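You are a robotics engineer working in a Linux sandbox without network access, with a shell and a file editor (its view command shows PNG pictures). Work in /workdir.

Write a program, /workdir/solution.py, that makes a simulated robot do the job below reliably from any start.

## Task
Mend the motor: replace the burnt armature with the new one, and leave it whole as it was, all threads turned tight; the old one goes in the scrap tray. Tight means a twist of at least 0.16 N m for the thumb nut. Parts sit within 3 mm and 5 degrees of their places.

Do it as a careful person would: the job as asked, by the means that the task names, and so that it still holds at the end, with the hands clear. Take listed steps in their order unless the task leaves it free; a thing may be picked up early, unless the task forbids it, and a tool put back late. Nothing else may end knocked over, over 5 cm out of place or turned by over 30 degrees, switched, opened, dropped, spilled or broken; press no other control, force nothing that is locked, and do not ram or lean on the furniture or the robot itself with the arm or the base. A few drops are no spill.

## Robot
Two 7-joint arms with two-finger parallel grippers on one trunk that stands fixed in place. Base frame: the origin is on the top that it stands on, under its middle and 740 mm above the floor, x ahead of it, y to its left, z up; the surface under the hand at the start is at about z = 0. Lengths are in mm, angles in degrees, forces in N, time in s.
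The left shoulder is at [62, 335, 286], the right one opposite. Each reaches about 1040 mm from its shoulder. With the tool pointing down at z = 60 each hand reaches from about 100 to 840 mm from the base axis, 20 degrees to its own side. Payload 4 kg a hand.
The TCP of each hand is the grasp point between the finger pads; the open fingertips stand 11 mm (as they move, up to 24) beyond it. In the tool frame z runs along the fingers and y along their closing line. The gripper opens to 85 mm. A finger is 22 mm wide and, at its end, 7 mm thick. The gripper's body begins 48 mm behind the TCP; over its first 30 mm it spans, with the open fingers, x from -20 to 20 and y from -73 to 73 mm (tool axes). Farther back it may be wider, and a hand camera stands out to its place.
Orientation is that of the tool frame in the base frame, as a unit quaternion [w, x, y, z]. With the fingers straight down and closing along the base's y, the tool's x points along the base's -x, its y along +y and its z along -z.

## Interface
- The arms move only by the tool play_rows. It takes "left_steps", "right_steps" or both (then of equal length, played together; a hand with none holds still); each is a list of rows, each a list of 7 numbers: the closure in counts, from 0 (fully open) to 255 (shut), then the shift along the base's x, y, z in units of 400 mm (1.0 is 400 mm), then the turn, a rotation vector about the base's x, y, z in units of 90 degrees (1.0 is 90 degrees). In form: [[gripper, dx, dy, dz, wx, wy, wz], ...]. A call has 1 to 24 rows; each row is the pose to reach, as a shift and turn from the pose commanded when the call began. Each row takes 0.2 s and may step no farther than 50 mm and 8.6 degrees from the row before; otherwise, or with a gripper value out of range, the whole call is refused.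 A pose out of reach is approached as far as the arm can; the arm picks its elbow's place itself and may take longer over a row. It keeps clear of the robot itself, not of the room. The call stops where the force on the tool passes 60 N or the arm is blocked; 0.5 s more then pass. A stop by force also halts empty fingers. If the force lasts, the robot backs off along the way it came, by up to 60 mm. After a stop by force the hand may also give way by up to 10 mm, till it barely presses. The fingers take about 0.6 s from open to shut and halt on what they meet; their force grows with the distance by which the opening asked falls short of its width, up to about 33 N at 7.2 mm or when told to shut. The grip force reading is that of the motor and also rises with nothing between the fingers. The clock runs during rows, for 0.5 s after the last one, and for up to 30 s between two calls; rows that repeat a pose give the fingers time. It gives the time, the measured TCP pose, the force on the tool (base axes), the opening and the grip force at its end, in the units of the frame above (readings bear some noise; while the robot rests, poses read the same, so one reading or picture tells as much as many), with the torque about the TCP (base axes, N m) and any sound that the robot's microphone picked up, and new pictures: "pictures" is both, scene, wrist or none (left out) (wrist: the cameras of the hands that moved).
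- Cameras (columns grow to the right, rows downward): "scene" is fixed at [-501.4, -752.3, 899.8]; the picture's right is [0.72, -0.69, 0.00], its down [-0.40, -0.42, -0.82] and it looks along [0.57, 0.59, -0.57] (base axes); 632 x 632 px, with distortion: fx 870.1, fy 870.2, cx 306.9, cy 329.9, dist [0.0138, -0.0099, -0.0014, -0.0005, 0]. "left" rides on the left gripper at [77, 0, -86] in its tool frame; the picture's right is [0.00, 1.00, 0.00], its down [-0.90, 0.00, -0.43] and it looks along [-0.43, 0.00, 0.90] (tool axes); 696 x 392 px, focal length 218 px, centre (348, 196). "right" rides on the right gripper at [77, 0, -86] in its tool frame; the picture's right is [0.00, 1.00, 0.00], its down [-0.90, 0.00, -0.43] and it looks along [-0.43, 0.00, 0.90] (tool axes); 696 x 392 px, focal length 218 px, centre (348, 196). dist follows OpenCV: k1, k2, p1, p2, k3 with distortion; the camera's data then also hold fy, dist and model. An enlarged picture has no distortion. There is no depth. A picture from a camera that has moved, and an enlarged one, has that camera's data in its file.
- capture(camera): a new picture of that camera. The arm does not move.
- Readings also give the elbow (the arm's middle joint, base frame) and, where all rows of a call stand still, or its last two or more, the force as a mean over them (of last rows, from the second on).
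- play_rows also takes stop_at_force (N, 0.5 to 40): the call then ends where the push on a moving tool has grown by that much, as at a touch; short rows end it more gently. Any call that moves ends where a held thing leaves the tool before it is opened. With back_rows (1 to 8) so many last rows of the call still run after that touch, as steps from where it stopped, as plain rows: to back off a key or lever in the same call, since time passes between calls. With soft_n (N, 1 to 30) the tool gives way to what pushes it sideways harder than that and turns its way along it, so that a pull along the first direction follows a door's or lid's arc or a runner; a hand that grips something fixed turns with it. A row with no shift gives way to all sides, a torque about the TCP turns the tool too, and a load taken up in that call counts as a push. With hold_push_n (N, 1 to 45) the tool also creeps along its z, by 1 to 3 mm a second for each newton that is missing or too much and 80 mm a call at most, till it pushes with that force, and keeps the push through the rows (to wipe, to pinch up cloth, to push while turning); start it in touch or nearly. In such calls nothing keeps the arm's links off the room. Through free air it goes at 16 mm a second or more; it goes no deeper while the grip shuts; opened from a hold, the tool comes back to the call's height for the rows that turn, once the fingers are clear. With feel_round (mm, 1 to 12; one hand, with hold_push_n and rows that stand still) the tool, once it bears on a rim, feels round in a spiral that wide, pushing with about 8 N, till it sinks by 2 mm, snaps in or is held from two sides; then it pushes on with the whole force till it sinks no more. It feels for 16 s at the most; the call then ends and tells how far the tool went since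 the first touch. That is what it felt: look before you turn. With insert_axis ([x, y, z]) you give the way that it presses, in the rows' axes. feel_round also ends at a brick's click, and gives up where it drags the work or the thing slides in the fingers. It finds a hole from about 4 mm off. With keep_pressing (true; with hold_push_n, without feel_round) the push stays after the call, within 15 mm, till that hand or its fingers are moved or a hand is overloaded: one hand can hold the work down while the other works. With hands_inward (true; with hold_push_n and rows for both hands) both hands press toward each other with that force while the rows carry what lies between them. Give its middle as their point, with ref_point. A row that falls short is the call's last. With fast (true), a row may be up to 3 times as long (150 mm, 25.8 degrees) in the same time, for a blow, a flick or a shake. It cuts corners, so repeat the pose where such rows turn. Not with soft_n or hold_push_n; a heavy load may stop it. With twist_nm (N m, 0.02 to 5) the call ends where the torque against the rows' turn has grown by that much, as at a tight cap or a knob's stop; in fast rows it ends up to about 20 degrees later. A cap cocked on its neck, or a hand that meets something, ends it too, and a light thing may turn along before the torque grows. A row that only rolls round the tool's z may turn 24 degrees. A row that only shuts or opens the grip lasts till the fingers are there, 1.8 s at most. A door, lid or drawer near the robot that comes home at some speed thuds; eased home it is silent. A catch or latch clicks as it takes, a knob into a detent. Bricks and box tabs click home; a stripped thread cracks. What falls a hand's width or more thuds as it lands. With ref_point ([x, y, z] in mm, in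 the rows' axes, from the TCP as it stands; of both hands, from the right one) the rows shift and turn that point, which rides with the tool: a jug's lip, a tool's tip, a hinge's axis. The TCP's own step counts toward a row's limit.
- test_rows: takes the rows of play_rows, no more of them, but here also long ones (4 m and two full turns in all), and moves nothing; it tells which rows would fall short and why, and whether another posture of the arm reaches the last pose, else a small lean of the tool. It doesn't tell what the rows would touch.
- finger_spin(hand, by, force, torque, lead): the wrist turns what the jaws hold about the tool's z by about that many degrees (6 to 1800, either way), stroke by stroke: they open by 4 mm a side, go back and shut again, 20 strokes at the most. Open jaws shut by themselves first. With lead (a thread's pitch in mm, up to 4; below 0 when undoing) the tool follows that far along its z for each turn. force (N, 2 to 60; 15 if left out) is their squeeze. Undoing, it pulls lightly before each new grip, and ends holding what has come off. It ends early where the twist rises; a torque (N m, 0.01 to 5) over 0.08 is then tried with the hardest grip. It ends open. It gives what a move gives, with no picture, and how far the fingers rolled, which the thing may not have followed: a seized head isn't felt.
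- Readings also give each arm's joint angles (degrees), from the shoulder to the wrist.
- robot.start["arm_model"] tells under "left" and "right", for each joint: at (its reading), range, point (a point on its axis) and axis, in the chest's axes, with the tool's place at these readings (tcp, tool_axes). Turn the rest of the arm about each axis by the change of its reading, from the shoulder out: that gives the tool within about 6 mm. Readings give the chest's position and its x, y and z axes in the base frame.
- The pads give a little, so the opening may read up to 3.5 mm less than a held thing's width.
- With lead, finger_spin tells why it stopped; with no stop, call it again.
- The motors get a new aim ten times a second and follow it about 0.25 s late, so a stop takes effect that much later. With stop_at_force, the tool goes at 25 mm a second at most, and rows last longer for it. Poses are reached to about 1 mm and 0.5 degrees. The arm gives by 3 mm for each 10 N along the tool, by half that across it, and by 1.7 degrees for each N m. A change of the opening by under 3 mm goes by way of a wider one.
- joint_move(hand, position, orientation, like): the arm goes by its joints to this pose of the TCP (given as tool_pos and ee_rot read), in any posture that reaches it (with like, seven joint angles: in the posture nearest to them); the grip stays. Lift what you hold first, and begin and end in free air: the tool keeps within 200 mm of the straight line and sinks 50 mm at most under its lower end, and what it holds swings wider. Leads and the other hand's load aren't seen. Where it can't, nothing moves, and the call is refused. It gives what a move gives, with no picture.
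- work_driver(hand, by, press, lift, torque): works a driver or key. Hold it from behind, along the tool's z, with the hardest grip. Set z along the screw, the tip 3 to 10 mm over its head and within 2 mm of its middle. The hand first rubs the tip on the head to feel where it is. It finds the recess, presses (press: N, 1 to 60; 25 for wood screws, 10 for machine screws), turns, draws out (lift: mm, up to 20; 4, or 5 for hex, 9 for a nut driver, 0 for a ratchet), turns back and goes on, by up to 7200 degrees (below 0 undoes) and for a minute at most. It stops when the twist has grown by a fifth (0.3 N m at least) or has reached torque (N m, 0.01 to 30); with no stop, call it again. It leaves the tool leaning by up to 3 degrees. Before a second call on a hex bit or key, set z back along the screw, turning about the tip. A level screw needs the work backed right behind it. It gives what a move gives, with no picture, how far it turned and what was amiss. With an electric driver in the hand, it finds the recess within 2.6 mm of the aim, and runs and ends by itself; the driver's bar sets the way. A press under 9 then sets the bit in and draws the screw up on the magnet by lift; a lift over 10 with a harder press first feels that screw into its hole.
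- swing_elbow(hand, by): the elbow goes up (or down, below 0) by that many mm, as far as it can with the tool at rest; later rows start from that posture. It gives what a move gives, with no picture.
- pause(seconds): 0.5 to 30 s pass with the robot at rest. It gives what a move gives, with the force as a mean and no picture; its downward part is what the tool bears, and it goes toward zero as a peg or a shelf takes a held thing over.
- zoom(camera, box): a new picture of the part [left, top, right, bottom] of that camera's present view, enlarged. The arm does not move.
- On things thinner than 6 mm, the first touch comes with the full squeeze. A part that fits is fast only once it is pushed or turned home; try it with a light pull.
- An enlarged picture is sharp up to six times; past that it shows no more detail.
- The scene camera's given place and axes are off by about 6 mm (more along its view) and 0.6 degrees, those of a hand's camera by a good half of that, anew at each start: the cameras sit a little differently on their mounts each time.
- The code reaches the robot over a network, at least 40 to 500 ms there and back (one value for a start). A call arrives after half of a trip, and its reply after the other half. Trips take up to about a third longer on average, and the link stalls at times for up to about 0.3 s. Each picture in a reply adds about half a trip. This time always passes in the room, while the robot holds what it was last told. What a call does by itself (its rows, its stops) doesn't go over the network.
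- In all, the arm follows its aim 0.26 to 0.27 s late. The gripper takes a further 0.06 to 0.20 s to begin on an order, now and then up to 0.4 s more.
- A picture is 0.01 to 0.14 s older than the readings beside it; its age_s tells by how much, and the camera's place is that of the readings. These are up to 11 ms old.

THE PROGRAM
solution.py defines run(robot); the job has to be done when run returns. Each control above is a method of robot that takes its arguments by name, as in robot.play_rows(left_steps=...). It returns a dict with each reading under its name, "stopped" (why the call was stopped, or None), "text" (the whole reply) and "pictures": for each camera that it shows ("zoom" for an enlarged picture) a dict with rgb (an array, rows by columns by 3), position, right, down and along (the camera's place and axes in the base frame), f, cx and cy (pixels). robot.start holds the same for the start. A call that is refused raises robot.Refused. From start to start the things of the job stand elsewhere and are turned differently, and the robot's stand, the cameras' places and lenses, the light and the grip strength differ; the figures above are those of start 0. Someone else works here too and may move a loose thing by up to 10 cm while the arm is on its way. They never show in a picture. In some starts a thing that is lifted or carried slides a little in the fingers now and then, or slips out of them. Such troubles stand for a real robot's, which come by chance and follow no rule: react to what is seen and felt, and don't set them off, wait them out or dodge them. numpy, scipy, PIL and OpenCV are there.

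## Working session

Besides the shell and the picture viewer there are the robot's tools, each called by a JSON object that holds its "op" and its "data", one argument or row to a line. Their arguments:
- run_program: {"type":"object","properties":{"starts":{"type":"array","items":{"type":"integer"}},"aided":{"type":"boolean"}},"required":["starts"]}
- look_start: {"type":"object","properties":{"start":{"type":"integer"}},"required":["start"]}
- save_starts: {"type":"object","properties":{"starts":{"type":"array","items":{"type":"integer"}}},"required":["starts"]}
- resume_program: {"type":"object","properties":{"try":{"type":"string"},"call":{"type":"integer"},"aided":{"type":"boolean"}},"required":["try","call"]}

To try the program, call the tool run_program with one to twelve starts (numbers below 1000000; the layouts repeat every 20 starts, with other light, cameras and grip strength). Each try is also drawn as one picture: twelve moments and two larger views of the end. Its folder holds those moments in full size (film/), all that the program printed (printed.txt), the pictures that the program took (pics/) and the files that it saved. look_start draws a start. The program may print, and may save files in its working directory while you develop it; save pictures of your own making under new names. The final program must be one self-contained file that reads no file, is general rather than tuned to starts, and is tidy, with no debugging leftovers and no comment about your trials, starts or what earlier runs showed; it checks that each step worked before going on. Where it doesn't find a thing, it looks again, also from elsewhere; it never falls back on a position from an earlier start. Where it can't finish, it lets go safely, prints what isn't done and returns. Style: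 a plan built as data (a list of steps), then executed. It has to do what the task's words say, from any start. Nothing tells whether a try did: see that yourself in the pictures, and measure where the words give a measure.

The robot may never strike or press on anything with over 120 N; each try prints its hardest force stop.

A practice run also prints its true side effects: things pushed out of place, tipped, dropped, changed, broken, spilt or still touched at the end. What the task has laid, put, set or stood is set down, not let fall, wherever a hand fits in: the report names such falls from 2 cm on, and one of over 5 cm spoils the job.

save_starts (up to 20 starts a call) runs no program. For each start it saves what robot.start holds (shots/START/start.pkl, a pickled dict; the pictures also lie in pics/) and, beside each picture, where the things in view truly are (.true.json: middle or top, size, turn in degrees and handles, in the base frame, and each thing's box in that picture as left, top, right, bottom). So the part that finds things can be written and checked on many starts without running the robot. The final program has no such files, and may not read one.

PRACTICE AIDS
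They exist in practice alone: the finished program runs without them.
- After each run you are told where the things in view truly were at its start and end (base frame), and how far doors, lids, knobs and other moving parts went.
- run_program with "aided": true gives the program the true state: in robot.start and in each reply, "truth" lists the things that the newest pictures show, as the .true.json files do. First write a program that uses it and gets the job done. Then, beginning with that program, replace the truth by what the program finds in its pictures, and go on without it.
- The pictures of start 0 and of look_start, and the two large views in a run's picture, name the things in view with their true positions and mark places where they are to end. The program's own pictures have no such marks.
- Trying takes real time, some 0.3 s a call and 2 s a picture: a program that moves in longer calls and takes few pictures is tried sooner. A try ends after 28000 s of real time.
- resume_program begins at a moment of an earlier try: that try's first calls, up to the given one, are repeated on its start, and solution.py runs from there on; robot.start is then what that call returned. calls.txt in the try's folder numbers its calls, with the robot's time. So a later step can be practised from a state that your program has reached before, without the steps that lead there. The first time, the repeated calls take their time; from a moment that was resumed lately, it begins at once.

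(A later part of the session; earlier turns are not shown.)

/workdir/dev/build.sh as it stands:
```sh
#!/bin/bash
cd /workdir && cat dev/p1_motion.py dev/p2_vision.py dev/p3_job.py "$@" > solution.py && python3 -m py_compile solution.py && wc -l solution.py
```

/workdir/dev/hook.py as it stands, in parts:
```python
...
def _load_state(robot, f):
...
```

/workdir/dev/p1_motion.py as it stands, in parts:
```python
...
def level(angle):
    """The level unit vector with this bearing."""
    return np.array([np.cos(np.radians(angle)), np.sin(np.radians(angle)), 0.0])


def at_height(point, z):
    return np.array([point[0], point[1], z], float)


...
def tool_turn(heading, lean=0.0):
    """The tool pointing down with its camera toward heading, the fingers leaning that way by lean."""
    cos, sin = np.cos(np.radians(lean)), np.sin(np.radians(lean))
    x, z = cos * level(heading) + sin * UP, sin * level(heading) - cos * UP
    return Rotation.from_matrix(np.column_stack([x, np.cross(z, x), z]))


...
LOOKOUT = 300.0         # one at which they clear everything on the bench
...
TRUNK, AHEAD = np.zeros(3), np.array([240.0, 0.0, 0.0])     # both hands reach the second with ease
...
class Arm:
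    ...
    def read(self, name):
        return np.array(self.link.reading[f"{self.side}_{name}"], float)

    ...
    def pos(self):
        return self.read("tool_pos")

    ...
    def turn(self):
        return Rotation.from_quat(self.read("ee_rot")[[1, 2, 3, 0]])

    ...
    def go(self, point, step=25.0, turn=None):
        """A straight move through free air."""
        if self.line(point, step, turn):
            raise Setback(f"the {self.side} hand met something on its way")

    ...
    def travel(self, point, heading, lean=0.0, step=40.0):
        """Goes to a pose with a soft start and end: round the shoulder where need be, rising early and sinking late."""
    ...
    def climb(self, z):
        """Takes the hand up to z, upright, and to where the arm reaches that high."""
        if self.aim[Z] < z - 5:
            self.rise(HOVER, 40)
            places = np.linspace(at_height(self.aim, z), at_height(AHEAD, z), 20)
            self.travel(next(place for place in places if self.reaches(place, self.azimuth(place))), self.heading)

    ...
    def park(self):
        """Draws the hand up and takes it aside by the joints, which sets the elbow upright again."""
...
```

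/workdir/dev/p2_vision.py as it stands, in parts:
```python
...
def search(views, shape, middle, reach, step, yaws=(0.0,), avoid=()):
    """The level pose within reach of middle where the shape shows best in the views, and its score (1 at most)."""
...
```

```bash
cd /workdir && sed -n 470,924p dev/p3_job.py
```

```text
        if apart(part.pose, put) > 2.5:
            raise Setback(f"the {part.name} does not sit as it should")

    def check_tray(self, arm):
        tray = self.bench.tray
        _, score = search([arm.look(tray[:3], 110)], TRAY, tray, (6, 6), 1.5, tray[YAW] + np.arange(-4, 5, 2))
        if score < 0.25:
            arm.rise(self.bench.burnt.carry_z)
            self.survey()
            raise Setback("the tray is not where it was")

    # Taking and putting

    def grips(self, arm, part, foot, headings, leans=(0.0,)):
        """(cost, heading) for each heading at which the arm can work on a part there; room for the hand is cheap."""
        obstacles, kind, point = self.bench.obstacles(part), part.kind, foot[:3] + part.kind.grip_z * UP
        return [(sum(crowding(obstacles, point, tool_turn(heading, lean), kind.opening, kind.radius) for lean in leans)
                 + abs(arm.roll(point, heading)) / 400, heading) for heading in headings
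                if all(arm.reaches(at_height(point, z), heading, lean) for z in (point[Z], HOVER) for lean in leans)
                and arm.reaches(at_height(point, HOVER), heading) and not part.is_barred(point, heading)]

    def roomy_heading(self, arm, part, foot, headings, leans=(0.0,)):
        choices = self.grips(arm, part, foot, headings, leans) or self.grips(arm, part, foot, headings)
        if not choices:
            raise Setback(f"the place for the {part.name} is out of reach")
        return min(choices)[1]

    def best_grip(self, part, leans=(0.0,)):
        """The cost, heading and arm of the best grip on a part."""
        headings = part.headings
        if part.on_bench and part.kind is not ARMATURE:
            headings = [way for way in headings if self.bench.motor_crowding(part.kind, part.pose, way) < BLOCKED]
        choices = [(np.inf, None, None)]
        for arm in (self.right, self.left):
            for cost, heading in self.grips(arm, part, part.pose, headings, leans):
                if part.kind is BRACKET:
                    cost += 2 * (abs(arm.roll(part.home, heading + part.home[YAW] - part.pose[YAW])) > ROLL_RANGE)
                if arm is self.left:
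                    cost += 1000 if part is self.bench.burnt else 1
                choices.append((cost, heading, arm))
        return min(choices, key=lambda choice: choice[0])

    def pushes(self, part):
        """(cost, arm, heading, lean, start, end) for each push on a part; a long one may be pushed at a slant.

        Room for the hand, most of all by the motor, is cheap; so is a free way to where the part is easy to take.
        """
        bench, outline = self.bench, part.outline
        obstacles = np.vstack([bench.obstacles(part), *[bench.motor_points] * 5])
        footprint, middle = KDTree(obstacles[:, :2]), at_height(outline.mean(axis=0), 6)
        for side, slant in product(range(0, 360, 15), (0, -25, 25) if part.kind.radius > 30 else (0,)):
            local, way = turned(-side).apply(outline - middle), level(side + slant)
            back = middle + local[np.abs(local[:, Y]) < 18, X].min() * level(side)
            tips = back - 18 * level(side) + np.outer([0, 28, 18 + PUSH], way)
            gaps = np.array([footprint.query((outline + shift * way)[:, :2])[0] for shift in range(10, PUSH, 10)])
            beyond = part.pose[:3] + 1.5 * PUSH * way
            gain = (3 * np.log(1 + np.minimum(gaps.min(axis=1), 40)).sum() - 400 * np.mean(gaps < 8)
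                    - min(bench.motor_crowding(part.kind, beyond, heading) for heading in part.headings) / 2
                    - max(apart(middle + PUSH * way, AHEAD), 150) / 4)
            for arm, heading, lean in product((self.right, self.left), side + np.arange(0, 360, 90), PUSH_LEANS):
                turn = tool_turn(heading, lean)
                path = tips - turn.apply([0, 0, PAD_END])
                ends = [at_height(point, z) for point in path[::2] for z in (point[Z], HOVER)]
                if all(arm.reaches(point, heading, lean) for point in ends) and not part.is_barred(path[0], heading):
                    cost = sum(crowding(obstacles, point, turn, 0, PAD_HALF) for point in path) - gain
                    yield cost + (arm is self.left) + abs(lean) / 20 + abs(slant) / 8, arm, heading, lean, *path[::2]

    def push_clear(self, part):
        """Slides a part along the bench with shut fingertips."""
        best = min(self.pushes(part), key=lambda push: push[0], default=None)
        if not best:
            raise Setback(f"the {part.name} is out of reach")
        _, arm, heading, lean, start, end = best
        part.barred.append((start, heading))
        part.lost = True
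        self.use(arm).rise(HOVER)
        arm.opening = 0
        arm.travel(at_height(start, HOVER), heading, lean)
        arm.align(start, 1.5)
        if arm.feel(start[Z], 5.0, 4.0):
            arm.go(arm.aim + 2 * UP)
        if arm.pos[Z] - PAD_END < part.top[Z] - 3:
            arm.line(at_height(end, arm.aim[Z]), 4, stop_at_force=10.0)
            arm.go(arm.aim - 4 * level(bearing(end - start)))
        arm.rise(HOVER, 10)

    def approach(self, part, leans=(0.0,)):
        """Brings the better placed hand over a part, square to it. Returns its arm."""
        _, heading, arm = self.best_grip(part, leans)
        if not arm:
            raise Setback(f"the {part.name} is out of reach")
        self.use(arm).rise(HOVER)
        arm.opening = part.kind.opening
        with part.trying(heading):
            arm.travel(at_height(part.pose, HOVER), heading)
        self.sight(arm, part, 12)
        twist = wrap(part.pose[YAW] - arm.heading, 180) if part.kind.period else 0.0
        arm.go(at_height(part.pose, HOVER), turn=turned(twist) * arm.aim_turn)
        return arm

    def descend(self, arm, part, z):
        with part.trying(arm.heading):
            if arm.feel(z, 6.0, 4.0):
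                raise Setback(f"the hand met something at the {part.name}")

    def shut_on(self, arm, part):
        arm.grip(0)
        if abs(arm.gap - part.kind.width) > 3:
            if arm.gap > 3:
                part.barred.append((part.pose, arm.heading))
            part.lost = True
            raise Setback(f"the fingers closed to {arm.gap:.0f} mm on the {part.name}")

    def reach_round(self, part):
        """Brings open fingers down round a part, looking as they go. Returns their arm."""
        arm = self.approach(part)
        self.descend(arm, part, part.top[Z] + 32)
        arm.align(part.pose[:3], 1.5)
        self.sight(arm, part, 4)
        self.descend(arm, part, part.pose[Z] + part.kind.grip_z)
        self.sight(arm, part, 4)
        arm.align(part.pose[:3])
        arm.grip(part.kind.width + 4)
        return arm

    def take(self, part):
        """Grips a part where it rests, and lifts it. Returns the arm that holds it."""
        if part.kind is NUT:
            self.unscrew(part)
        if not part.holder:
            if part.on_bench and (part.askew or self.best_grip(part)[0] == np.inf):
                self.push_clear(part)
                raise Setback(f"the {part.name} had to be pushed clear first")
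            arm = self.reach_round(part)
            self.shut_on(arm, part)
            if not self.lift(arm, part, 15.0):
                raise Setback(f"the {part.name} sticks in the motor")
        return part.holder

    def lift(self, arm, part, pull):
        """Lifts the part that the fingers have shut on, unless the motor holds it with more than pull."""
        start, in_motor = arm.aim, not part.on_bench
        part.holder, part.in_hand, part.below = arm, wrap(part.pose[YAW] - arm.heading), arm.pos[Z] - part.pose[Z]
        if in_motor and arm.feel(part.kind.entry + part.below + 6, pull, pull / 4):
            part.holder = None
            arm.go(start, 2)
            return False
        arm.rise(HOVER)
        arm.climb(part.carry_z)
        self.check_hold(part)
        return True

    def check_hold(self, part):
        if part.holder.gap < part.kind.width - 5:
            raise Setback(f"the {part.name} has slipped out of the fingers")

    def carry(self, part, point, heading, lean=0.0):
        part.holder.travel(point, heading, lean)
        self.check_hold(part)

    def let_go(self, arm, part, pose):
        arm.grip(part.kind.width + 12)
        part.holder, part.pose, part.barred, part.missed = None, pose, [], []

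    def set_down(self, part, spot):
        """Lowers a part from over the spot till it rests there, and lets go."""
        arm = part.holder
        arm.go(spot + (part.below + 20) * UP)
        self.check_hold(part)
        if not arm.feel(spot[Z] + part.below - 8, 3.0) or arm.pos[Z] > spot[Z] + part.below + 16:
            raise Setback(f"the {part.name} did not come to rest")
        self.let_go(arm, part, pose_at(at_height(arm.pos, spot[Z]), arm.heading + part.in_hand))
        arm.rise(HOVER)

    def lay_aside(self, part):
        """Sets a part down on bare mat; one that has fallen over, where there is room to set it right."""
        if part.on_bench:
            return
        arm = self.take(part)
        leans, stand_off = (TIPPING, 90) if part.kind.rolled else ((0.0,), 50)
        for _ in range(5):
            spot = self.bench.free_spot(arm, part)
            heading = self.roomy_heading(arm, part, spot, arm.azimuth(spot) + SIDEWAYS, leans)
            self.carry(part, at_height(spot - stand_off * level(heading), part.carry_z), heading)
            if arm.look(spot, 100).shows_mat(grid(spot, (30, 30), 3, 0)).mean() > 0.95:
                self.carry(part, at_height(spot, part.carry_z), heading)
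                return self.set_down(part, spot)
            self.bench.heights[self.bench.within(spot, 45)] = 120
        raise Setback("no bare place was found")

    def roll_over(self, part):
        """Takes a fallen part with the hand leaning one way, and sets it down with the hand leaning the other."""
        for tolerance in (2, 6):
            if part.askew or self.best_grip(part, TIPPING)[0] > tolerance:
                self.take(part)
                self.lay_aside(part)
        arm, kind = self.approach(part, TIPPING), part.kind
        backward = abs(wrap(part.pose[YAW] - arm.heading)) > 90
        before, after = (tool_turn(arm.heading, lean) for lean in (TIPPING[::-1] if backward else TIPPING))
        foot, beyond = pose_at(part.pose, arm.heading + 180 * backward + kind.swerve), [0, 0, 13]
        point = foot[:3] + kind.height / 2 * UP - before.apply(beyond)
        lowest = before.apply([[-PAD_HALF, 0, PAD_END], [PAD_HALF, 0, PAD_END]])[:, Z].min()
        arm.go(at_height(point, HOVER), turn=before)
        self.descend(arm, part, max(point[Z], foot[Z] - lowest + 2.5))
        part.lost = True
        self.shut_on(arm, part)
        arm.rise(110)
        arm.go(at_height(foot[:3] - after.apply(beyond), 110), turn=after)
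        if not arm.feel(foot[Z] + 15, 3.0, 2.5):
            raise Setback(f"the {part.name} did not come to rest")
        self.let_go(arm, part, foot)
        arm.go(arm.aim - after.apply([0, 0, 40]), 10)
        arm.go(at_height(foot, HOVER), turn=tool_turn(arm.heading))
        part.kind = kind.rolled
        self.find(part)
        if part.kind is not kind.rolled:
            raise Setback(f"the {part.name} did not stay as it was put")

    def seat(self, part):
        """Puts a part into its place in the motor; a nut comes to rest on the start of its thread."""
        if part.holder:
            self.lay_aside(part)
        while part.kind.rolled:
            self.roll_over(part)
        arm, kind = self.take(part), part.kind
        goal = pose_at(at_height(part.home, NUT_LOOSE if kind is NUT else part.home[Z]), part.home[YAW])
        heading = arm.azimuth(goal) if kind is NUT else goal[YAW] - (part.in_hand if kind.period else 0)
        if abs(arm.roll(goal, heading)) > (ROLL_RANGE if kind.period else 90):
            heading += 180
        part.pose = goal
        self.carry(part, at_height(goal, part.carry_z), heading)
        held = self.sight_in_hand(part)
        twist = turned(wrap(goal[YAW] - held[YAW], kind.period) if kind.period else 0)
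        point = goal[:3] - twist.apply(held[:3] - arm.pos)
        arm.go(at_height(point, arm.aim[Z]), turn=twist * arm.aim_turn)
        arm.align(point, 1.5)
        if not arm.feel(kind.entry + part.below + 4, 4.0, 4.0):
            arm.align(point)
            arm.feel(point[Z] - 5, kind.push, 1.5 if kind is NUT else 3.0)
        if arm.pos[Z] > point[Z] + 2.5:
            arm.play([(arm.opening, arm.aim, arm.aim_turn)] * 2, hold_push_n=8.0, feel_round=4.0)
        self.check_hold(part)
        if arm.pos[Z] > point[Z] + 2.5:
            raise Setback(f"the {part.name} did not go down to its seat")
        self.let_go(arm, part, goal)
        arm.rise(HOVER, 10)
        self.check_seat(arm, part)

    # The nuts

    def come_to_nut(self, nut, roll):
        """Brings the open fingers round a nut that is on its stud."""
        arm = self.use(self.right)
        arm.rise(HOVER)
        arm.opening = NUT_OPENING
        arm.travel(at_height(nut.home, HOVER), arm.azimuth(nut.home) + roll)
        self.sight(arm, nut, 5)
        arm.align(nut.home[:3], 1.5)
        self.descend(arm, nut, nut.pose[Z] + NUT.grip_z)
        arm.align(nut.home[:3])
        return arm

    def regrip(self, arm, nut, roll):
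        """Opens the fingers, turns the wrist to roll and grips the nut anew."""
        rows = [(NUT_OPENING, arm.aim, arm.aim_turn), *arm.rolling(NUT_OPENING, roll)]
        if arm.play([*rows, (0, *rows[-1][1:])]) or abs(arm.gap - NUT.width) > 3:
            raise Setback(f"the fingers did not get hold of the {nut.name}")

    def unscrew(self, nut):
        """Turns a nut off its thread, and lifts it off the stud."""
        if nut.holder or nut.on_bench:
            return
        arm = self.come_to_nut(nut, -STROKE)
        for _ in range(15):
            self.regrip(arm, nut, -STROKE)
            rise = min(STROKE_LEAD, NUT_LOOSE - nut.pose[Z])
            if arm.play(arm.rolling(0, STROKE, rise)):
                raise Setback(f"the {nut.name} would not turn")
            nut.pose = pose_at(at_height(nut.home, nut.pose[Z] + rise))
            if nut.pose[Z] > NUT_LOOSE - 1 and self.lift(arm, nut, 6.0):
                return
        raise Setback(f"the {nut.name} did not come off")

    def run_down(self, nut):
        """Turns a nut down its stud till it bears on the bracket."""
        arm = self.come_to_nut(nut, STROKE)
        for _ in range(14):
            self.regrip(arm, nut, STROKE)
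            sink = min(STROKE_LEAD, nut.pose[Z] - NUT_SEAT)
            if arm.play(arm.rolling(0, -STROKE, -sink), twist_nm=0.15):
                nut.pose = nut.home
                return arm
            nut.pose = pose_at(at_height(nut.home, nut.pose[Z] - sink))
        raise Setback(f"the {nut.name} did not run down")

    def tighten(self, nut):
        """Runs a nut down and turns it on in small steps, reading the twist after each."""
        if nut.holder or nut.on_bench:
            self.seat(nut)
        arm = self.run_down(nut)
        arm.grip(NUT_OPENING)
        arm.align(nut.home[:3], 0.8)
        self.regrip(arm, nut, 60)
        twists = [0.0]
        while np.mean(twists[-2:]) < TIGHT and (len(twists) < 12 or np.mean(twists[-6:]) < 0.19):
            if arm.roll(arm.aim, arm.heading) < -STROKE:
                raise Setback(f"the {nut.name} did not get tight")
            arm.play([(0, arm.aim, turned(-4) * arm.aim_turn)])
            twists.append(arm.read("torque")[Z])
        arm.grip(NUT_OPENING)
        arm.rise(HOVER)
        self.check_seat(arm, nut)

    # The burnt armature

    def way_into_tray(self, arm, lean):
        """Which way the burnt armature is to point when it lies, and where its tip is to stand."""
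        bench, choices = self.bench, []
        obstacles = bench.obstacles(bench.burnt)
        for swing in (0, 180, -12, 12, 168, 192):
            for aside in (0, -8, 8):
                heading = bench.tray[YAW] + swing
                tip = placed(bench.tray, [0, aside, TRAY_FLOOR]) + 62 * level(heading)
                points = [tipping_point(tip, heading, lean, tilt) for tilt in (lean, 55, 88)]
                if all(arm.reaches(point, heading, lean)
                       for point in (*points, at_height(points[0], bench.burnt.carry_z))):
                    cost = sum(crowding(obstacles, point, tool_turn(heading, lean), ARMATURE.opening, ARMATURE.radius)
                               for point in points)
                    cost += abs(aside) / 20 + abs(wrap(swing, 180)) / 25 + abs(arm.roll(points[0], heading)) / 200
                    choices.append((cost, heading, tip))
        if not choices:
            raise Setback("the tray is out of reach")
        return min(choices, key=lambda choice: choice[0])[1:]

    def lay_in_tray(self, part):
        """Stands an armature's tip on the floor of the tray, and lets it lie over in a light grip."""
        arm, lean = self.take(part), 22.0
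        heading, tip = self.way_into_tray(arm, lean)
        start = tipping_point(tip, heading, lean, lean)
        self.carry(part, at_height(start, part.carry_z), heading, lean)
        for lift in (55, 18):
            self.check_tray(arm)
            arm.go(start + lift * UP)
        self.check_hold(part)
        self.check_tray(arm)
        if not arm.feel(start[Z] - 10, 2.5, 2.0):
            raise Setback("the floor of the tray was not felt")
        slid = max(arm.pos[Z] - start[Z] - 1, 0)
        arm.grip(LIGHT_GRIP)
        arm.play([(arm.opening, tipping_point(tip, heading, lean, tilt) + slid * UP, arm.aim_turn)
                  for tilt in np.linspace(lean, 86, 24)], stop_at_force=8.0)
        self.let_go(arm, part, pose_at(placed(pose_at(pinch_point(tip, heading, 90), heading),
                                              [PINCH - CORE_MIDDLE, 0, -CORE_RADIUS]), heading))
        part.kind = LYING
        arm.go(arm.aim - arm.aim_turn.apply([0, 0, 50]), 10)
        arm.climb(LOOKOUT)

    def lift_into_tray(self, part):
        """Takes an armature that has fallen over to the tray as it lies."""
        arm, tray = self.take(part), self.bench.tray
        heading = self.roomy_heading(arm, part, tray, tray[YAW] + np.array([0, 180]))
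        self.carry(part, at_height(tray, part.carry_z), heading)
        self.check_tray(arm)
        self.set_down(part, at_height(tray, TRAY_FLOOR))

    def scrap(self, part):
        """Lays an armature in the tray, and looks whether it lies there."""
        def lies_in_tray():
            return part.on_bench and part.kind is LYING and self.bench.in_tray(part.outline).all()

        if not lies_in_tray():
            (self.lift_into_tray if part.kind is LYING else self.lay_in_tray)(part)
            self.find(part)
        if not lies_in_tray():
            raise Setback(f"the {part.name} does not lie in the tray")

    # The whole

    def back_off(self):
        """Fingers that carry nothing open, and the hands rise clear."""
        for arm in (self.right, self.left):
            part = self.bench.held_by(arm)
            if part and arm.gap < part.kind.width - 5:
                part.holder, part.lost = None, True
            if part and part.holder:
                arm.rise(part.carry_z, 10)
                continue
            if arm.opening < NUT_OPENING:
                arm.grip(max(arm.gap + 11, NUT_OPENING))
            arm.rise(HOVER, 10)
            arm.climb(LOOKOUT)

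    def recover(self):
        self.back_off()
        for part in self.bench.parts:
            if part.lost:
                self.find(part)

    def clear(self):
        """Sets down what is still held, and takes the hands away."""
        self.back_off()
        for part in self.bench.parts:
            if part.holder:
                self.lay_aside(part)
        for arm in (self.right, self.left):
            arm.park()

    def plan(self):
        bench = self.bench
        first, second = bench.nuts
        return [
            ("find the motor", self.find_motor),
            ("gauge the left camera", self.gauge, self.left),
            ("gauge the right camera", self.gauge, self.right),
            ("find the new armature", self.find, bench.new),
            ("unscrew the first nut", self.unscrew, first),
            ("lay the first nut aside", self.lay_aside, first),
            ("unscrew the second nut", self.unscrew, second),
            ("lay the second nut aside", self.lay_aside, second),
            ("lay the end bracket aside", self.lay_aside, bench.bracket),
            ("look at the new armature again", self.find, bench.new),
            ("look over the bench", self.survey),
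            ("put the burnt armature in the tray", self.scrap, bench.burnt),
            ("put the new armature in", self.seat, bench.new),
            ("put the end bracket on", self.seat, bench.bracket),
            ("set the first nut on its stud", self.seat, first),
            ("tighten the first nut", self.tighten, first),
            ("set the second nut on its stud", self.seat, second),
            ("tighten the second nut", self.tighten, second),
            ("take the hands away", self.clear),
        ]


def carry_out(robot, name, action, mend):
    """Tries a step till it works, mending in between. Tells whether it did."""
    for attempt in range(ATTEMPTS):
        try:
            if attempt:
                mend()
            action()
            return True
        except (Setback, robot.Refused) as trouble:
            print(f"{name}: {trouble}")
    return False


def run(robot):
    job = Job(robot)
    plan = job.plan()
    for number, (name, step, *arguments) in enumerate(plan):
        if not carry_out(robot, name, partial(step, *arguments), job.recover):
            carry_out(robot, "let go safely", job.clear, job.back_off)
            print("Not done:", "; ".join(entry[0] for entry in plan[number:]))
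            return
    print("The motor is mended.")
```

```bash
cd /workdir && cat dev/t_stuck.py dev/hook.py dev/t_res.py; ls runs | tail -20; ls runs/062_start161; cat runs/062_start161/printed.txt
```

```text
def run(robot):
    job = Job(robot); arm = job.left
    def state(): return arm.pos.round(), round(arm.heading), round(np.degrees(np.arcsin(arm.turn.apply([1, 0, 0])[2]))), arm.read("joint angles").round()
    def why(): return [l[:260] for l in job.link.reading["text"].split("\n") if not l.startswith(("left_", "right_", "chest", "time"))]
    print(state())
    try: arm.climb(LOOKOUT)
    except Setback as e: print(e, why())
    print(state())
    try: arm.go(at_height(arm.aim + 0.6 * (AHEAD - arm.aim), arm.aim[Z] + 20)); print("went", state()); arm.climb(LOOKOUT); print("climbed", state())
    except Setback as e: print(e, why(), state())


# ---- dev hook ----
import pickle as _pk, sys as _sys, functools as _ft
_LOG = open("log.txt", "w"); _ST = {"n": 0, "t": 0, "views": [], "truth": {}}
def _log(*a):
    print("%4d %6.1f" % (_ST["n"], _ST["t"]), *a, file=_LOG, flush=True)
def _r(a, k=1): return np.round(np.asarray(a, float), k).tolist()
_call0 = Link.call
_NAMES = ("thumb nut", "end bracket", "burnt armature", "new armature", "scrap tray", "motor leaflet")
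def _call(self, control, **k):
    r = _call0(self, control, **k); _ST["n"] += 1; _ST["t"] = r.get("time", _ST["t"])
    side = k.get("hand") or k.get("camera") or ("left" if "left_steps" in k else "right")
    if control != "zoom":
        g = lambda n: r.get(f"{side}_{n}")
        ex = [l[:170] for l in r["text"].split("\n") if l and not l.startswith(("left_", "right_", "chest", "time", "stopped")) and "allow a turn" not in l]
        _log("   ", control[:5], side[0], len(k.get(side + "_steps", [])), {a: b for a, b in k.items() if a in ("stop_at_force", "twist_nm", "feel_round", "hold_push_n")} or "", g("tool_pos"), "F", g("contact_force"), "T", g("torque"), "gap", g("finger_gap"), g("gripper_force"), "J", _r(g("joint angles"), 0), (r["stopped"] or "")[:90], ex or "")
    for t in r.get("truth", []) or []:
        if t["name"] in _NAMES and "centre" in t:
            _log("        T", t["name"], t["centre"], t["yaw"], t["tilt"])
    return r
Link.call = _call
_view0 = View.__init__
def _view(self, picture, arm):
    _view0(self, picture, arm)
    _ST["views"].append((_ST["n"], arm.side, arm.pos, arm.turn.as_quat(), arm.mount.copy())); _pk.dump(_ST["views"], open("views.pkl", "wb"))
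    _log("    view", len(_ST["views"]) - 1)
View.__init__ = _view
def _wrapf(name):
    f = globals()[name]
    def g(*a, **k):
        r = f(*a, **k)
        if _sys._getframe(1).f_code.co_name not in ("<genexpr>", "fit_mount", "fit_askew", "fit", "agreement", "<listcomp>"): _log("   >", name, [_r(x, 2) for x in r if x is not None])
        return r
    globals()[name] = g
for _n in ("search", "search_heights", "refine", "fit_mount"): _wrapf(_n)
def _wrapm(name):
    f = getattr(Job, name)
    @_ft.wraps(f)
    def g(self, *a, **k):
        _log("==", name, [getattr(x, "name", getattr(x, "side", "")) for x in a])
        try: return f(self, *a, **k)
        except Exception as e:
            _log("!!", name, repr(e)); raise
    setattr(Job, name, g)
for _n, _f in list(vars(Job).items()):
    if callable(_f) and not isinstance(_f, staticmethod) and _n not in ("__init__", "use", "outlooks", "surveys", "guesses", "plan", "grips", "check_hold", "regrip"): _wrapm(_n)
_KN = {v: k for k, v in globals().items() if isinstance(v, Kind)}
_askew0 = Kind.fit_askew
def _askew(self, views, pose):
    r = _askew0(self, views, pose); _log("   > askew", _KN[self], _r(r)); return r
Kind.fit_askew = _askew
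_agree0 = Kind.agreement
def _agree(self, views, pose):
    r = _agree0(self, views, pose); _log("   > agree", _KN[self], _r(pose), round(r, 2)); return r
Kind.agreement = _agree
_push0 = Job.pushes
def _push(self, part):
    r = list(_push0(self, part))
    if r: b = min(r, key=lambda p: p[0]); _log("   push", round(b[0], 1), b[1].side, b[2], b[3], _r(b[4]), _r(b[5]))
    return r
Job.pushes = _push
_find0 = Job.find
def _find(self, part):
    _find0(self, part); _log("   found", part.name, _KN[part.kind], _r(part.pose))
Job.find = _find
def _save_state(job):
    b = job.bench
    _pk.dump({"arms": {a.side: {k: v for k, v in vars(a).items() if k != "link"} for a in (job.left, job.right)},
              "bench": {k: getattr(b, k) for k in ("heights", "motor", "tray")},
              "parts": [{**{k: v for k, v in vars(p).items() if k not in ("kinds", "tint")}, "kind": _KN[p.kind], "holder": p.holder and p.holder.side} for p in b.parts]},
             open("state_%d.pkl" % _ST["n"], "wb"))
def _load_state(robot, f):
    st = _pk.load(open(f, "rb")); job = Job.__new__(Job); job.link = Link(robot); job.bench = Bench()
    for side, d in st["arms"].items():
        a = Arm.__new__(Arm); vars(a).update(d); a.link = job.link; a.other_shoulder = a.shoulder * [1, -1, 1]; setattr(job, side, a)
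    vars(job.bench).update(st["bench"]); job.bench.set_motor(job.bench.motor)
    job.bench.heights = np.pad(job.bench.heights, ((job.bench.cells.shape[0] - job.bench.heights.shape[0], 0), (job.bench.cells.shape[1] - job.bench.heights.shape[1], 0)))
    for p, d in zip(job.bench.parts, st["parts"]):
        vars(p).update(d); p.barred = []; p.kind = globals()[d["kind"]]; p.holder = d["holder"] and getattr(job, d["holder"])
    job.link.call("pause", seconds=0.5)
    return job
_carry0 = carry_out
def carry_out(robot, name, action, mend):
    _log("#### STEP", name)
    if getattr(mend, "__self__", None) is not None and _ST["n"]: _save_state(mend.__self__)
    return _carry0(robot, name, action, mend)
def _truth(job, name, near=None, cams=("right", "scene")):
    tr = [t for c in cams for t in job.link.call("capture", camera=c).get("truth", []) if name in t["name"] and "centre" in t]
    if near is not None: tr.sort(key=lambda t: apart(t["centre"], near))
    return tr and (tr[0]["centre"], tr[0]["yaw"], tr[0]["tilt"])

_CASES = {  # time: state, lost parts, first step, step to stop at
 553.1: ("036_start75/state_193", ["new"], "put the new armature in", "put the end bracket on"),
 732.3: ("043_start110/state_273", ["new"], "put the new armature in", "put the end bracket on"),
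 904.2: ("043_start115/state_391", [], "put the end bracket on", "set the first nut on its stud"),
 693.6: ("049_start117/state_255", [], "put the end bracket on", "set the first nut on its stud"),
 778.3: ("049_start119/state_288", ["bracket"], "put the end bracket on", "set the first nut on its stud"),
 712.1: ("049_start123/state_247", ["new"], "put the new armature in", "put the end bracket on"),
 1104.8: ("055_start131/state_481", [], "set the first nut on its stud", "tighten the first nut"),
 1496.8: ("055_start127/state_563", ["first"], "set the first nut on its stud", "tighten the first nut"),
 1314.2: ("058_start143/state_223", ["bracket"], "put the end bracket on", "set the first nut on its stud"),
 557.9: ("043_start113/state_183", ["new"], "put the new armature in", "put the end bracket on"),
 606.5: ("058_start143/state_223", [], "put the end bracket on", "set the first nut on its stud"),
}
def run(robot):
    t = robot.start["time"]; _RES = _CASES[min(_CASES, key=lambda k: abs(k - t))]
    job = _load_state(robot, "/workdir/runs/%s.pkl" % _RES[0]); b = job.bench
    for a in (job.left, job.right): a.aim, a.aim_turn, a.opening = a.pos, a.turn, a.gap
    for p in b.parts:
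        if any(n in p.name for n in _RES[1]): p.lost = True
    b.heights[b.within(b.motor, 62)] = 1
    if abs(t - 1314.2) < 2: b.bracket.pose = pose_at([420, -400, 0], -69)
    plan = job.plan(); names = [p[0] for p in plan]
    carry_out(robot, "recover", job.recover, job.back_off)
    for name, step, *arguments in plan[names.index(_RES[2]):names.index(_RES[3])]:
        print(name, carry_out(robot, name, partial(step, *arguments), job.recover))
058_start140
058_start141
058_start142
058_start143
059_start143
060_start143
061_start143
062_start144
062_start145
062_start146
062_start147
062_start148
062_start149
062_start150
062_start151
062_start160
062_start161
062_start162
062_start163
063_start161
calls.txt
film
film.png
pics
printed.txt
solution.py
put the new armature in: what the left hand held has slipped out
put the new armature in: the left arm fell short of its aim
put the new armature in: the new armature had to be pushed clear first
put the new armature in: the new armature had to be pushed clear first
put the new armature in: the new armature had to be pushed clear first
put the new armature in: the new armature had to be pushed clear first
put the new armature in: the new armature had to be pushed clear first
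put the new armature in: the new armature had to be pushed clear first
put the new armature in: the left hand met something on its way
put the new armature in: the left hand met something on its way
put the new armature in: the left hand met something on its way
put the new armature in: the left hand met something on its way
put the new armature in: the left hand met something on its way
put the new armature in: the left hand met something on its way
put the new armature in: the left hand met something on its way
put the new armature in: the left hand met something on its way
put the new armature in: the left hand met something on its way
put the new armature in: the left hand met something on its way
let go safely: the left hand met something on its way
let go safely: the left hand met something on its way
let go safely: the left hand met something on its way
let go safely: the left hand met something on its way
let go safely: the left hand met something on its way
let go safely: the left hand met something on its way
let go safely: the left hand met something on its way
let go safely: the left hand met something on its way
let go safely: the left hand met something on its way
let go safely: the left hand met something on its way
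let go safely: the left hand met something on its way
let go safely: the left hand met something on its way
let go safely: the left hand met something on its way
let go safely: the left hand met something on its way
let go safely: the left hand met something on its way
let go safely: the left hand met something on its way
let go safely: the left hand met something on its way
let go safely: the left hand met something on its way
Not done: put the new armature in; put the end bracket on; set the first nut on its stud; tighten the first nut; set the second nut on its stud; tighten the second nut; take the hands away
```

```bash
cd /workdir && sed -n 225,470p runs/062_start161/calls.txt | cut -c1-170 | grep -v zoom | tail -150; ls runs/062_start161/pics | tail -5; ls runs/058_start141/*.pkl
```

```text
255 742.1 s play_rows
257 748.5 s play_rows
259 752.2 s play_rows
261 759.6 s play_rows
263 763.3 s play_rows
265 770.1 s play_rows
266 775.8 s play_rows
267 780.5 s play_rows
268 781.6 s play_rows
269 786.4 s play_rows
270 787.4 s play_rows
271 791.7 s play_rows
272 793.2 s play_rows
273 795.5 s play_rows
274 797.4 s play_rows
276 801.1 s play_rows
278 804.9 s play_rows
279 807.9 s joint_move
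280 810.8 s play_rows
282 814.6 s play_rows
284 817.9 s play_rows
286 847.6 s play_rows
288 852.0 s play_rows
290 858.6 s play_rows
292 862.3 s play_rows
294 867.1 s play_rows
295 870.5 s joint_move
296 876.2 s play_rows
297 880.1 s play_rows
298 885.9 s play_rows
299 890.1 s play_rows
300 895.0 s play_rows
301 896.1 s play_rows
302 900.4 s play_rows
303 901.9 s play_rows
304 904.0 s play_rows
305 905.9 s play_rows
306 912.3 s joint_move
307 917.4 s play_rows
309 921.0 s play_rows
311 925.1 s play_rows
312 928.4 s joint_move
313 931.3 s play_rows
315 935.2 s play_rows
317 938.5 s play_rows
319 966.0 s play_rows
321 970.5 s play_rows
323 976.6 s play_rows
325 980.2 s play_rows
327 985.5 s play_rows
329 989.1 s play_rows
331 993.0 s play_rows
333 996.6 s play_rows
335 1003.7 s play_rows
337 1007.4 s play_rows
339 1013.4 s play_rows
341 1016.5 s play_rows
343 1019.4 s play_rows
345 1022.2 s play_rows
347 1053.7 s play_rows
348 1056.0 s play_rows
350 1059.7 s play_rows
352 1066.3 s play_rows
354 1069.9 s play_rows
356 1075.0 s play_rows
358 1078.7 s play_rows
360 1082.9 s play_rows
362 1086.5 s play_rows
364 1093.3 s play_rows
366 1097.0 s play_rows
368 1102.8 s play_rows
370 1106.4 s play_rows
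372 1111.8 s play_rows
374 1115.5 s play_rows
376 1121.8 s play_rows
378 1124.5 s play_rows
380 1127.3 s play_rows
382 1158.8 s play_rows
384 1162.4 s play_rows
386 1167.2 s play_rows
387 1170.2 s joint_move
388 1176.0 s play_rows
389 1179.3 s play_rows
390 1185.0 s play_rows
391 1189.2 s play_rows
392 1193.9 s play_rows
393 1195.0 s play_rows
394 1199.4 s play_rows
395 1200.9 s play_rows
396 1203.2 s play_rows
397 1205.1 s play_rows
398 1211.2 s joint_move
399 1215.4 s play_rows
401 1219.0 s play_rows
403 1223.1 s play_rows
404 1226.1 s joint_move
405 1229.0 s play_rows
407 1232.8 s play_rows
409 1236.1 s play_rows
411 1265.2 s play_rows
413 1268.8 s play_rows
415 1274.6 s play_rows
416 1280.3 s play_rows
417 1286.3 s play_rows
418 1287.4 s play_rows
419 1292.3 s play_rows
420 1293.4 s play_rows
421 1298.5 s play_rows
422 1299.9 s play_rows
423 1302.3 s play_rows
424 1306.5 s play_rows
426 1310.1 s play_rows
428 1314.0 s play_rows
429 1320.3 s joint_move
430 1323.2 s play_rows
432 1327.0 s play_rows
434 1330.4 s play_rows
436 1358.4 s play_rows
438 1362.1 s play_rows
440 1366.9 s play_rows
441 1370.4 s joint_move
442 1376.3 s play_rows
443 1378.0 s play_rows
444 1383.7 s play_rows
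445 1388.5 s play_rows
446 1389.6 s play_rows
447 1394.3 s play_rows
448 1395.4 s play_rows
449 1399.7 s play_rows
450 1401.2 s play_rows
451 1402.2 s play_rows
452 1403.3 s play_rows
453 1404.3 s play_rows
454 1405.4 s play_rows
455 1406.4 s play_rows
456 1407.5 s play_rows
457 1408.5 s play_rows
458 1409.6 s play_rows
459 1410.6 s play_rows
460 1411.7 s play_rows
461 1412.7 s play_rows
462 1413.7 s play_rows
463 1414.7 s play_rows
464 1415.7 s play_rows
465 1416.7 s play_rows
466 1417.7 s play_rows
467 1418.7 s play_rows
468 1419.7 s play_rows
469 1420.7 s play_rows
470 1421.7 s play_rows
489_zoom.png
491_zoom.json
491_zoom.png
494_zoom.json
494_zoom.png
runs/058_start141/state_10.pkl
runs/058_start141/state_105.pkl
runs/058_start141/state_113.pkl
runs/058_start141/state_136.pkl
runs/058_start141/state_141.pkl
runs/058_start141/state_149.pkl
runs/058_start141/state_178.pkl
runs/058_start141/state_23.pkl
runs/058_start141/state_281.pkl
runs/058_start141/state_304.pkl
runs/058_start141/state_330.pkl
runs/058_start141/state_35.pkl
runs/058_start141/state_368.pkl
runs/058_start141/state_387.pkl
runs/058_start141/state_427.pkl
runs/058_start141/state_47.pkl
runs/058_start141/state_71.pkl
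runs/058_start141/state_79.pkl
runs/058_start141/views.pkl
```

View /workdir/runs/062_start161/film.png

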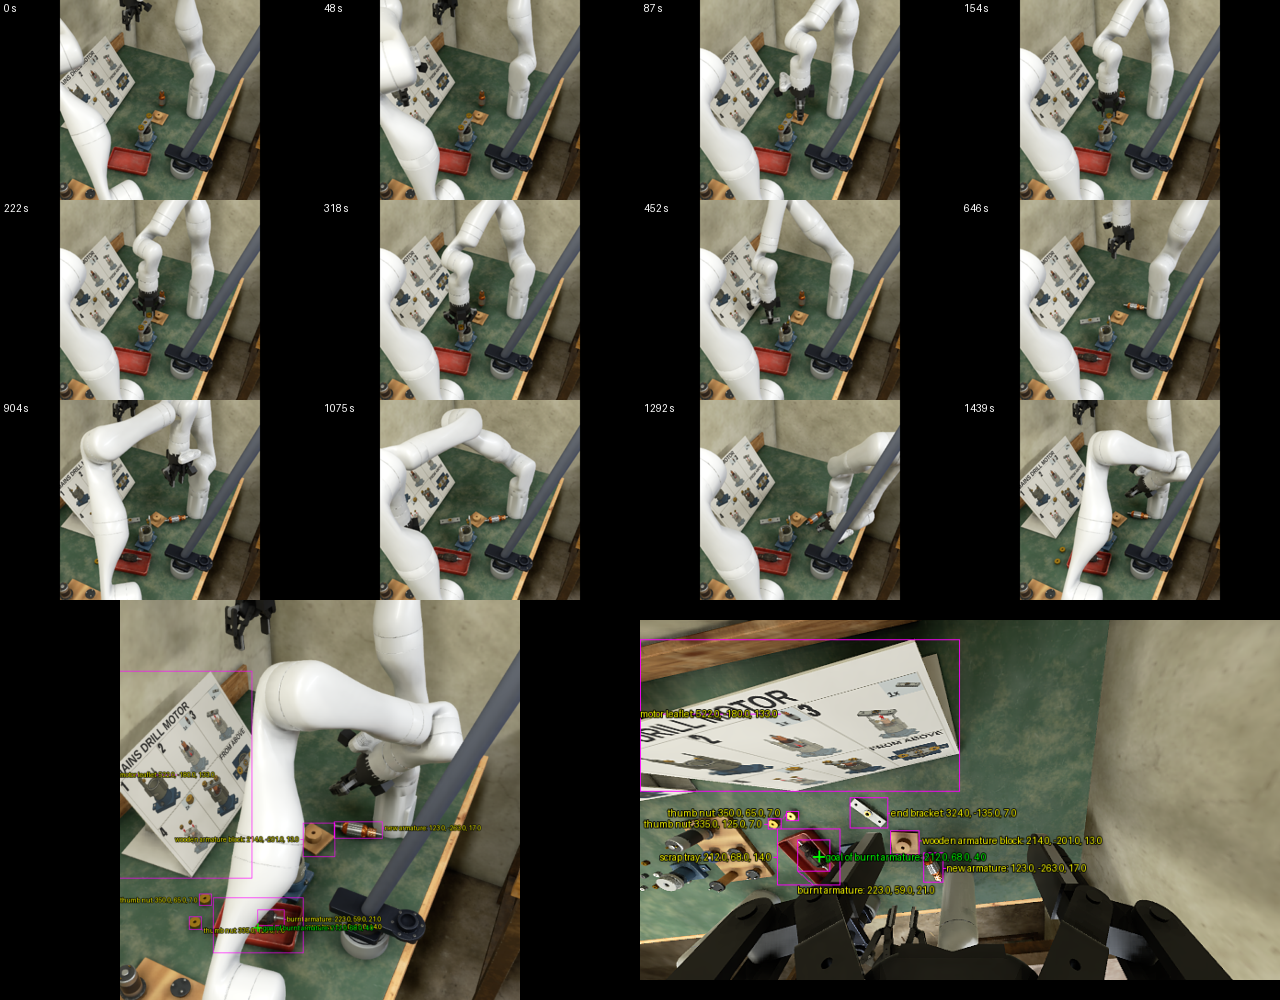

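```bash
cd /workdir && cat > dev/t_stuck.py <<'EOF'

def run(robot):
    job = _load_state(robot, "/workdir/runs/058_start141/state_178.pkl"); arm = job.left
    for a in (job.left, job.right): a.aim, a.aim_turn, a.opening = a.pos, a.turn, a.gap
    def state(): return arm.pos.round(), round(arm.heading), round(np.degrees(np.arcsin(arm.turn.apply([1, 0, 0])[2]))), arm.read("joint angles").round()
    def why(): return [l[:400] for l in job.link.reading["text"].split("\n") if not l.startswith(("left_", "right_", "chest", "time"))]
    print(state())
    try: arm.climb(LOOKOUT)
    except Setback as e: print(e, why())
    print(state())
    try: arm.go(at_height(arm.aim + 0.6 * (AHEAD - arm.aim), arm.aim[Z] + 20)); print("went", state()); arm.climb(LOOKOUT); print("climbed", state())
    except Setback as e: print(e, why(), state())
EOF
dev/build.sh dev/hook.py dev/t_stuck.py
```

```text
1574 solution.py
```

{"op": "resume_program", "data": {
  "try": "062_start161",
  "call": 450
}}

```text
start 161: the program ran to its end; ended at 1409 s after 5 calls; force stops 0; side effects: none; picture: runs/064_start161/film.png
truly, at the start (base frame, mm): new armature middle [227.0, -288.0, 59.0], turned -142.0 degrees; end bracket middle [200.0, -60.0, 129.0], turned -90.0 degrees; thumb nut middle [200.0, -24.0, 139.0], turned -90.0 degrees; thumb nut middle [200.0, -96.0, 139.0], turned -90.0 degrees; burnt armature middle [200.0, -60.0, 75.0], turned -90.0 degrees; scrap tray top [212.0, 68.0, 4.0], turned -77.0 degrees; motor leaflet middle [522.0, -180.0, 133.0], turned -87.0 degrees
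truly, at the end (base frame, mm): new armature middle [123.0, -263.0, 17.0], turned -79.0 degrees; end bracket middle [324.0, -135.0, 7.0], turned -144.0 degrees; thumb nut middle [335.0, 125.0, 7.0], turned -29.0 degrees; thumb nut middle [350.0, 65.0, 7.0], turned 117.0 degrees; burnt armature middle [223.0, 59.0, 21.0], turned 107.0 degrees; scrap tray top [212.0, 68.0, 4.0], turned -77.0 degrees; wooden armature block middle [214.0, -201.0, 13.0], turned -103.0 degrees; scrap tray middle [212.0, 68.0, 14.0], turned -77.0 degrees; motor leaflet middle [522.0, -180.0, 133.0], turned -87.0 degrees; planet carrier middle [190.0, 265.0, 28.0], turned 115.0 degrees
(array([ 154., -227.,  189.]), -15, 40, array([  79.,   45.,  -38.,   87.,   68.,   78., -125.]))
the left hand met something on its way ['left hand out of reach, approached as far as the arm can: row 1 (row 1: the arm would meet the other arm; short by 8.0 mm and 2.0 degrees)', "left joints allow a turn about the tool's z of: [20.0, -50.0]", 'stops so far: 1', 'stopped in row 1 (left hand): the arm was blocked (arm near the other arm); the commanded pose is now the measured one']
(array([ 154., -227.,  190.]), -15, 40, array([  79.,   45.,  -38.,   87.,   68.,   78., -125.]))
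went (array([206., -91., 210.]), -15, 40, array([  67.,   28.,  -41.,  114.,   67.,   68., -131.]))
climbed (array([206., -92., 300.]), -15, 0, array([ 33.,  32., -63.,  83.,  28.,  82., -81.]))
```

```bash
cd /workdir; cat dev/t_probe.py; cat runs/050*/printed.txt | head -60; cat dev/plan.py
```

```text
def run(robot):
    job = Job(robot); job.left.park(); job.right.park()
    arm = job.right
    arm.travel(np.array([260., 0, 340]), 60.)
    import re
    def probe(name, centre, ang, z, heading, lean, r0):
        pts = [at_height(np.array(centre) + r * level(ang), z) for r in np.linspace(r0, r0 - 200, 21)]
        turn = tool_turn(heading, lean)
        pts = [at_height(pts[0], max(z, 190))] + pts
        sw = (turn * arm.aim_turn.inv()).as_rotvec(degrees=True)
        rows = [[0, *((p - arm.aim) / 400).tolist(), *(sw / 90).tolist()] for p in pts]
        t = robot.test_rows(right_steps=rows)["text"]
        m = re.search(r"row (\d+): ([^;]*)", t)
        print(name, "ang", ang, "z", z, "h", heading, "lean", lean, "->", (r0 - 10 * (int(m.group(1)) - 2), m.group(2)[-22:]) if m else t[:60].replace("\n", " "))
    for ang in (-90, -45, -20):
        for z in (30, 190, 280):
            for h in (0, 90, 160):
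                probe("other", (60, 330, 0), ang, z, h, 0, 280)
    for ang in (-20, 20, 50):
        for z in (30, 300):
            for h in (0, 90, 170):
                probe("trunk", (0, 0, 0), ang, z, h, 0, 220)
other ang -90 z 30 h 0 lean 0 -> (280, " meet the robot's body")
other ang -90 z 30 h 90 lean 0 -> (280, " meet the robot's body")
other ang -90 z 30 h 160 lean 0 -> (280, " meet the robot's body")
other ang -90 z 190 h 0 lean 0 -> (130, 'uld meet the other arm')
other ang -90 z 190 h 90 lean 0 -> (160, 'uld meet the other arm')
other ang -90 z 190 h 160 lean 0 -> (130, 'uld meet the other arm')
other ang -90 z 280 h 0 lean 0 -> (130, 'uld meet the other arm')
other ang -90 z 280 h 90 lean 0 -> (90, 'uld meet the other arm')
other ang -90 z 280 h 160 lean 0 -> (130, 'uld meet the other arm')
other ang -45 z 30 h 0 lean 0 -> (100, 'uld meet the other arm')
other ang -45 z 30 h 90 lean 0 -> (130, " meet the robot's body")
other ang -45 z 30 h 160 lean 0 -> (130, " meet the robot's body")
other ang -45 z 190 h 0 lean 0 -> (100, 'uld meet the other arm')
other ang -45 z 190 h 90 lean 0 -> (110, 'uld meet the other arm')
other ang -45 z 190 h 160 lean 0 -> (150, 'uld meet the other arm')
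other ang -45 z 280 h 0 lean 0 -> (90, 'uld meet the other arm')
other ang -45 z 280 h 90 lean 0 -> (120, 'uld meet the other arm')
other ang -45 z 280 h 160 lean 0 -> (110, 'uld meet the other arm')
other ang -20 z 30 h 0 lean 0 -> (100, 'uld meet the other arm')
other ang -20 z 30 h 90 lean 0 -> (120, " meet the robot's body")
other ang -20 z 30 h 160 lean 0 -> (150, " meet the robot's body")
other ang -20 z 190 h 0 lean 0 -> (130, 'uld meet the other arm')
other ang -20 z 190 h 90 lean 0 -> (130, 'uld meet the other arm')
other ang -20 z 190 h 160 lean 0 -> (150, 'uld meet the other arm')
other ang -20 z 280 h 0 lean 0 -> (110, 'uld meet the other arm')
other ang -20 z 280 h 90 lean 0 -> (130, 'uld meet the other arm')
other ang -20 z 280 h 160 lean 0 -> (140, 'uld meet the other arm')
trunk ang -20 z 30 h 0 lean 0 -> (60, " meet the robot's body")
trunk ang -20 z 30 h 90 lean 0 -> (100, " meet the robot's body")
trunk ang -20 z 30 h 170 lean 0 -> (100, " meet the robot's body")
trunk ang -20 z 300 h 0 lean 0 -> every row is in reach
trunk ang -20 z 300 h 90 lean 0 -> (30, " meet the robot's body")
trunk ang -20 z 300 h 170 lean 0 -> (30, " meet the robot's body")
trunk ang 20 z 30 h 0 lean 0 -> (60, " meet the robot's body")
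trunk ang 20 z 30 h 90 lean 0 -> (100, " meet the robot's body")
trunk ang 20 z 30 h 170 lean 0 -> (80, " meet the robot's body")
trunk ang 20 z 300 h 0 lean 0 -> every row is in reach
trunk ang 20 z 300 h 90 lean 0 -> (30, " meet the robot's body")
trunk ang 20 z 300 h 170 lean 0 -> (30, " meet the robot's body")
trunk ang 50 z 30 h 0 lean 0 -> (90, " meet the robot's body")
trunk ang 50 z 30 h 90 lean 0 -> (80, " meet the robot's body")
trunk ang 50 z 30 h 170 lean 0 -> (90, " meet the robot's body")
trunk ang 50 z 300 h 0 lean 0 -> every row is in reach
trunk ang 50 z 300 h 90 lean 0 -> (30, " meet the robot's body")
trunk ang 50 z 300 h 170 lean 0 -> every row is in reach
import sys; sys.path.insert(0,'/workdir/dev')
from lab import *
def load(f):
    st=pickle.load(open('/workdir/runs/'+f+'.pkl','rb')); job=Job.__new__(Job); job.bench=Bench()
    for side,d in st["arms"].items():
        a=Arm.__new__(Arm); vars(a).update(d); a.other_shoulder=a.shoulder*[1,-1,1]; setattr(job,side,a)
    vars(job.bench).update(st["bench"])
    job.bench.heights=np.pad(job.bench.heights,((job.bench.cells.shape[0]-job.bench.heights.shape[0],0),(job.bench.cells.shape[1]-job.bench.heights.shape[1],0)))
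    for p,d in zip(job.bench.parts,st["parts"]):
        vars(p).update(d); p.barred=[]; p.kind=globals()[d["kind"]]; p.holder=d["holder"] and getattr(job,d["holder"])
    return job
def show(job,part,n=4):
    hs=part.pose[YAW]+np.arange(0,360,15 if not part.kind.period else 180)
    g=sorted((round(c,1),a.side,round(wrap(h))) for a in (job.right,job.left) for c,h in job.grips(a,part,part.pose,hs)); print(' grips',g[:6])
    import time; t=time.time()
    for c,a,h,l,s,e in sorted(job.pushes(part),key=lambda p:p[0])[:n]: print('  push',round(c,1),a.side,round(wrap(h)),l,s.round(),'way',round(bearing(e-s)))
    print('  t',round(time.time()-t,1))
_load=load
def load(f):
    job=_load(f); b=job.bench; poses=[p.pose for p in b.parts]; b.set_motor(b.motor)
    for p,q in zip(b.parts,poses): p.pose=q
    return job
```

```bash
cd /workdir && cat > dev/t_probe2.py <<'EOF'

def run(robot):
    import re
    job = _load_state(robot, "/workdir/runs/058_start141/state_178.pkl"); arm = job.left
    for a in (job.left, job.right): a.aim, a.aim_turn, a.opening = a.pos, a.turn, a.gap
    arm.go(at_height(arm.aim + 0.6 * (AHEAD - arm.aim), arm.aim[Z] + 20)); arm.climb(LOOKOUT)
    centre = job.right.shoulder
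    print(centre)
    def probe(arm, ang, z, rel, lean, r0, closure):
        heading = ang + rel
        pts = [at_height(centre + r * level(ang), z) for r in np.linspace(r0, r0 - 200, 21)]
        turn = tool_turn(heading, lean)
        pts = [at_height(pts[0], max(z, 190))] + pts
        sw = (turn * arm.aim_turn.inv()).as_rotvec(degrees=True)
        rows = [[closure, *((p - arm.aim) / 400).tolist(), *(sw / 90).tolist()] for p in pts]
        t = robot.test_rows(**{arm.side + "_steps": rows})["text"]
        m = re.search(r"row (\d+): ([^;]*)", t)
        return "%d%s" % (r0 - 10 * (int(m.group(1)) - 3), m.group(2).split()[-1][:4]) if m else "all"
    arm = job.left
    for ang in (80, 45, 15):
        for z in (30, 190):
            print("L", ang, z, {(rel, lean): probe(arm, ang, z, rel, lean, 240, 100) for rel, lean in ((0, 0), (0, -20), (0, -40), (180, 0), (180, 20), (180, 40), (90, 0), (-90, 0))})
    job.left.park(); arm = job.right
    arm.travel(at_height(centre + 280 * level(40), 300), 40.)
    for ang in (80, 45, 0, -30):
        for z in (30, 110, 190):
            print("R", ang, z, {(rel, lean): probe(arm, ang, z, rel, lean, 240, 100) for rel, lean in ((0, 0), (0, -20), (0, -30), (0, -40), (0, -50), (45, -40), (90, 0), (135, 40))})
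EOF
dev/build.sh dev/hook.py dev/t_probe2.py
```

```text
1589 solution.py
```

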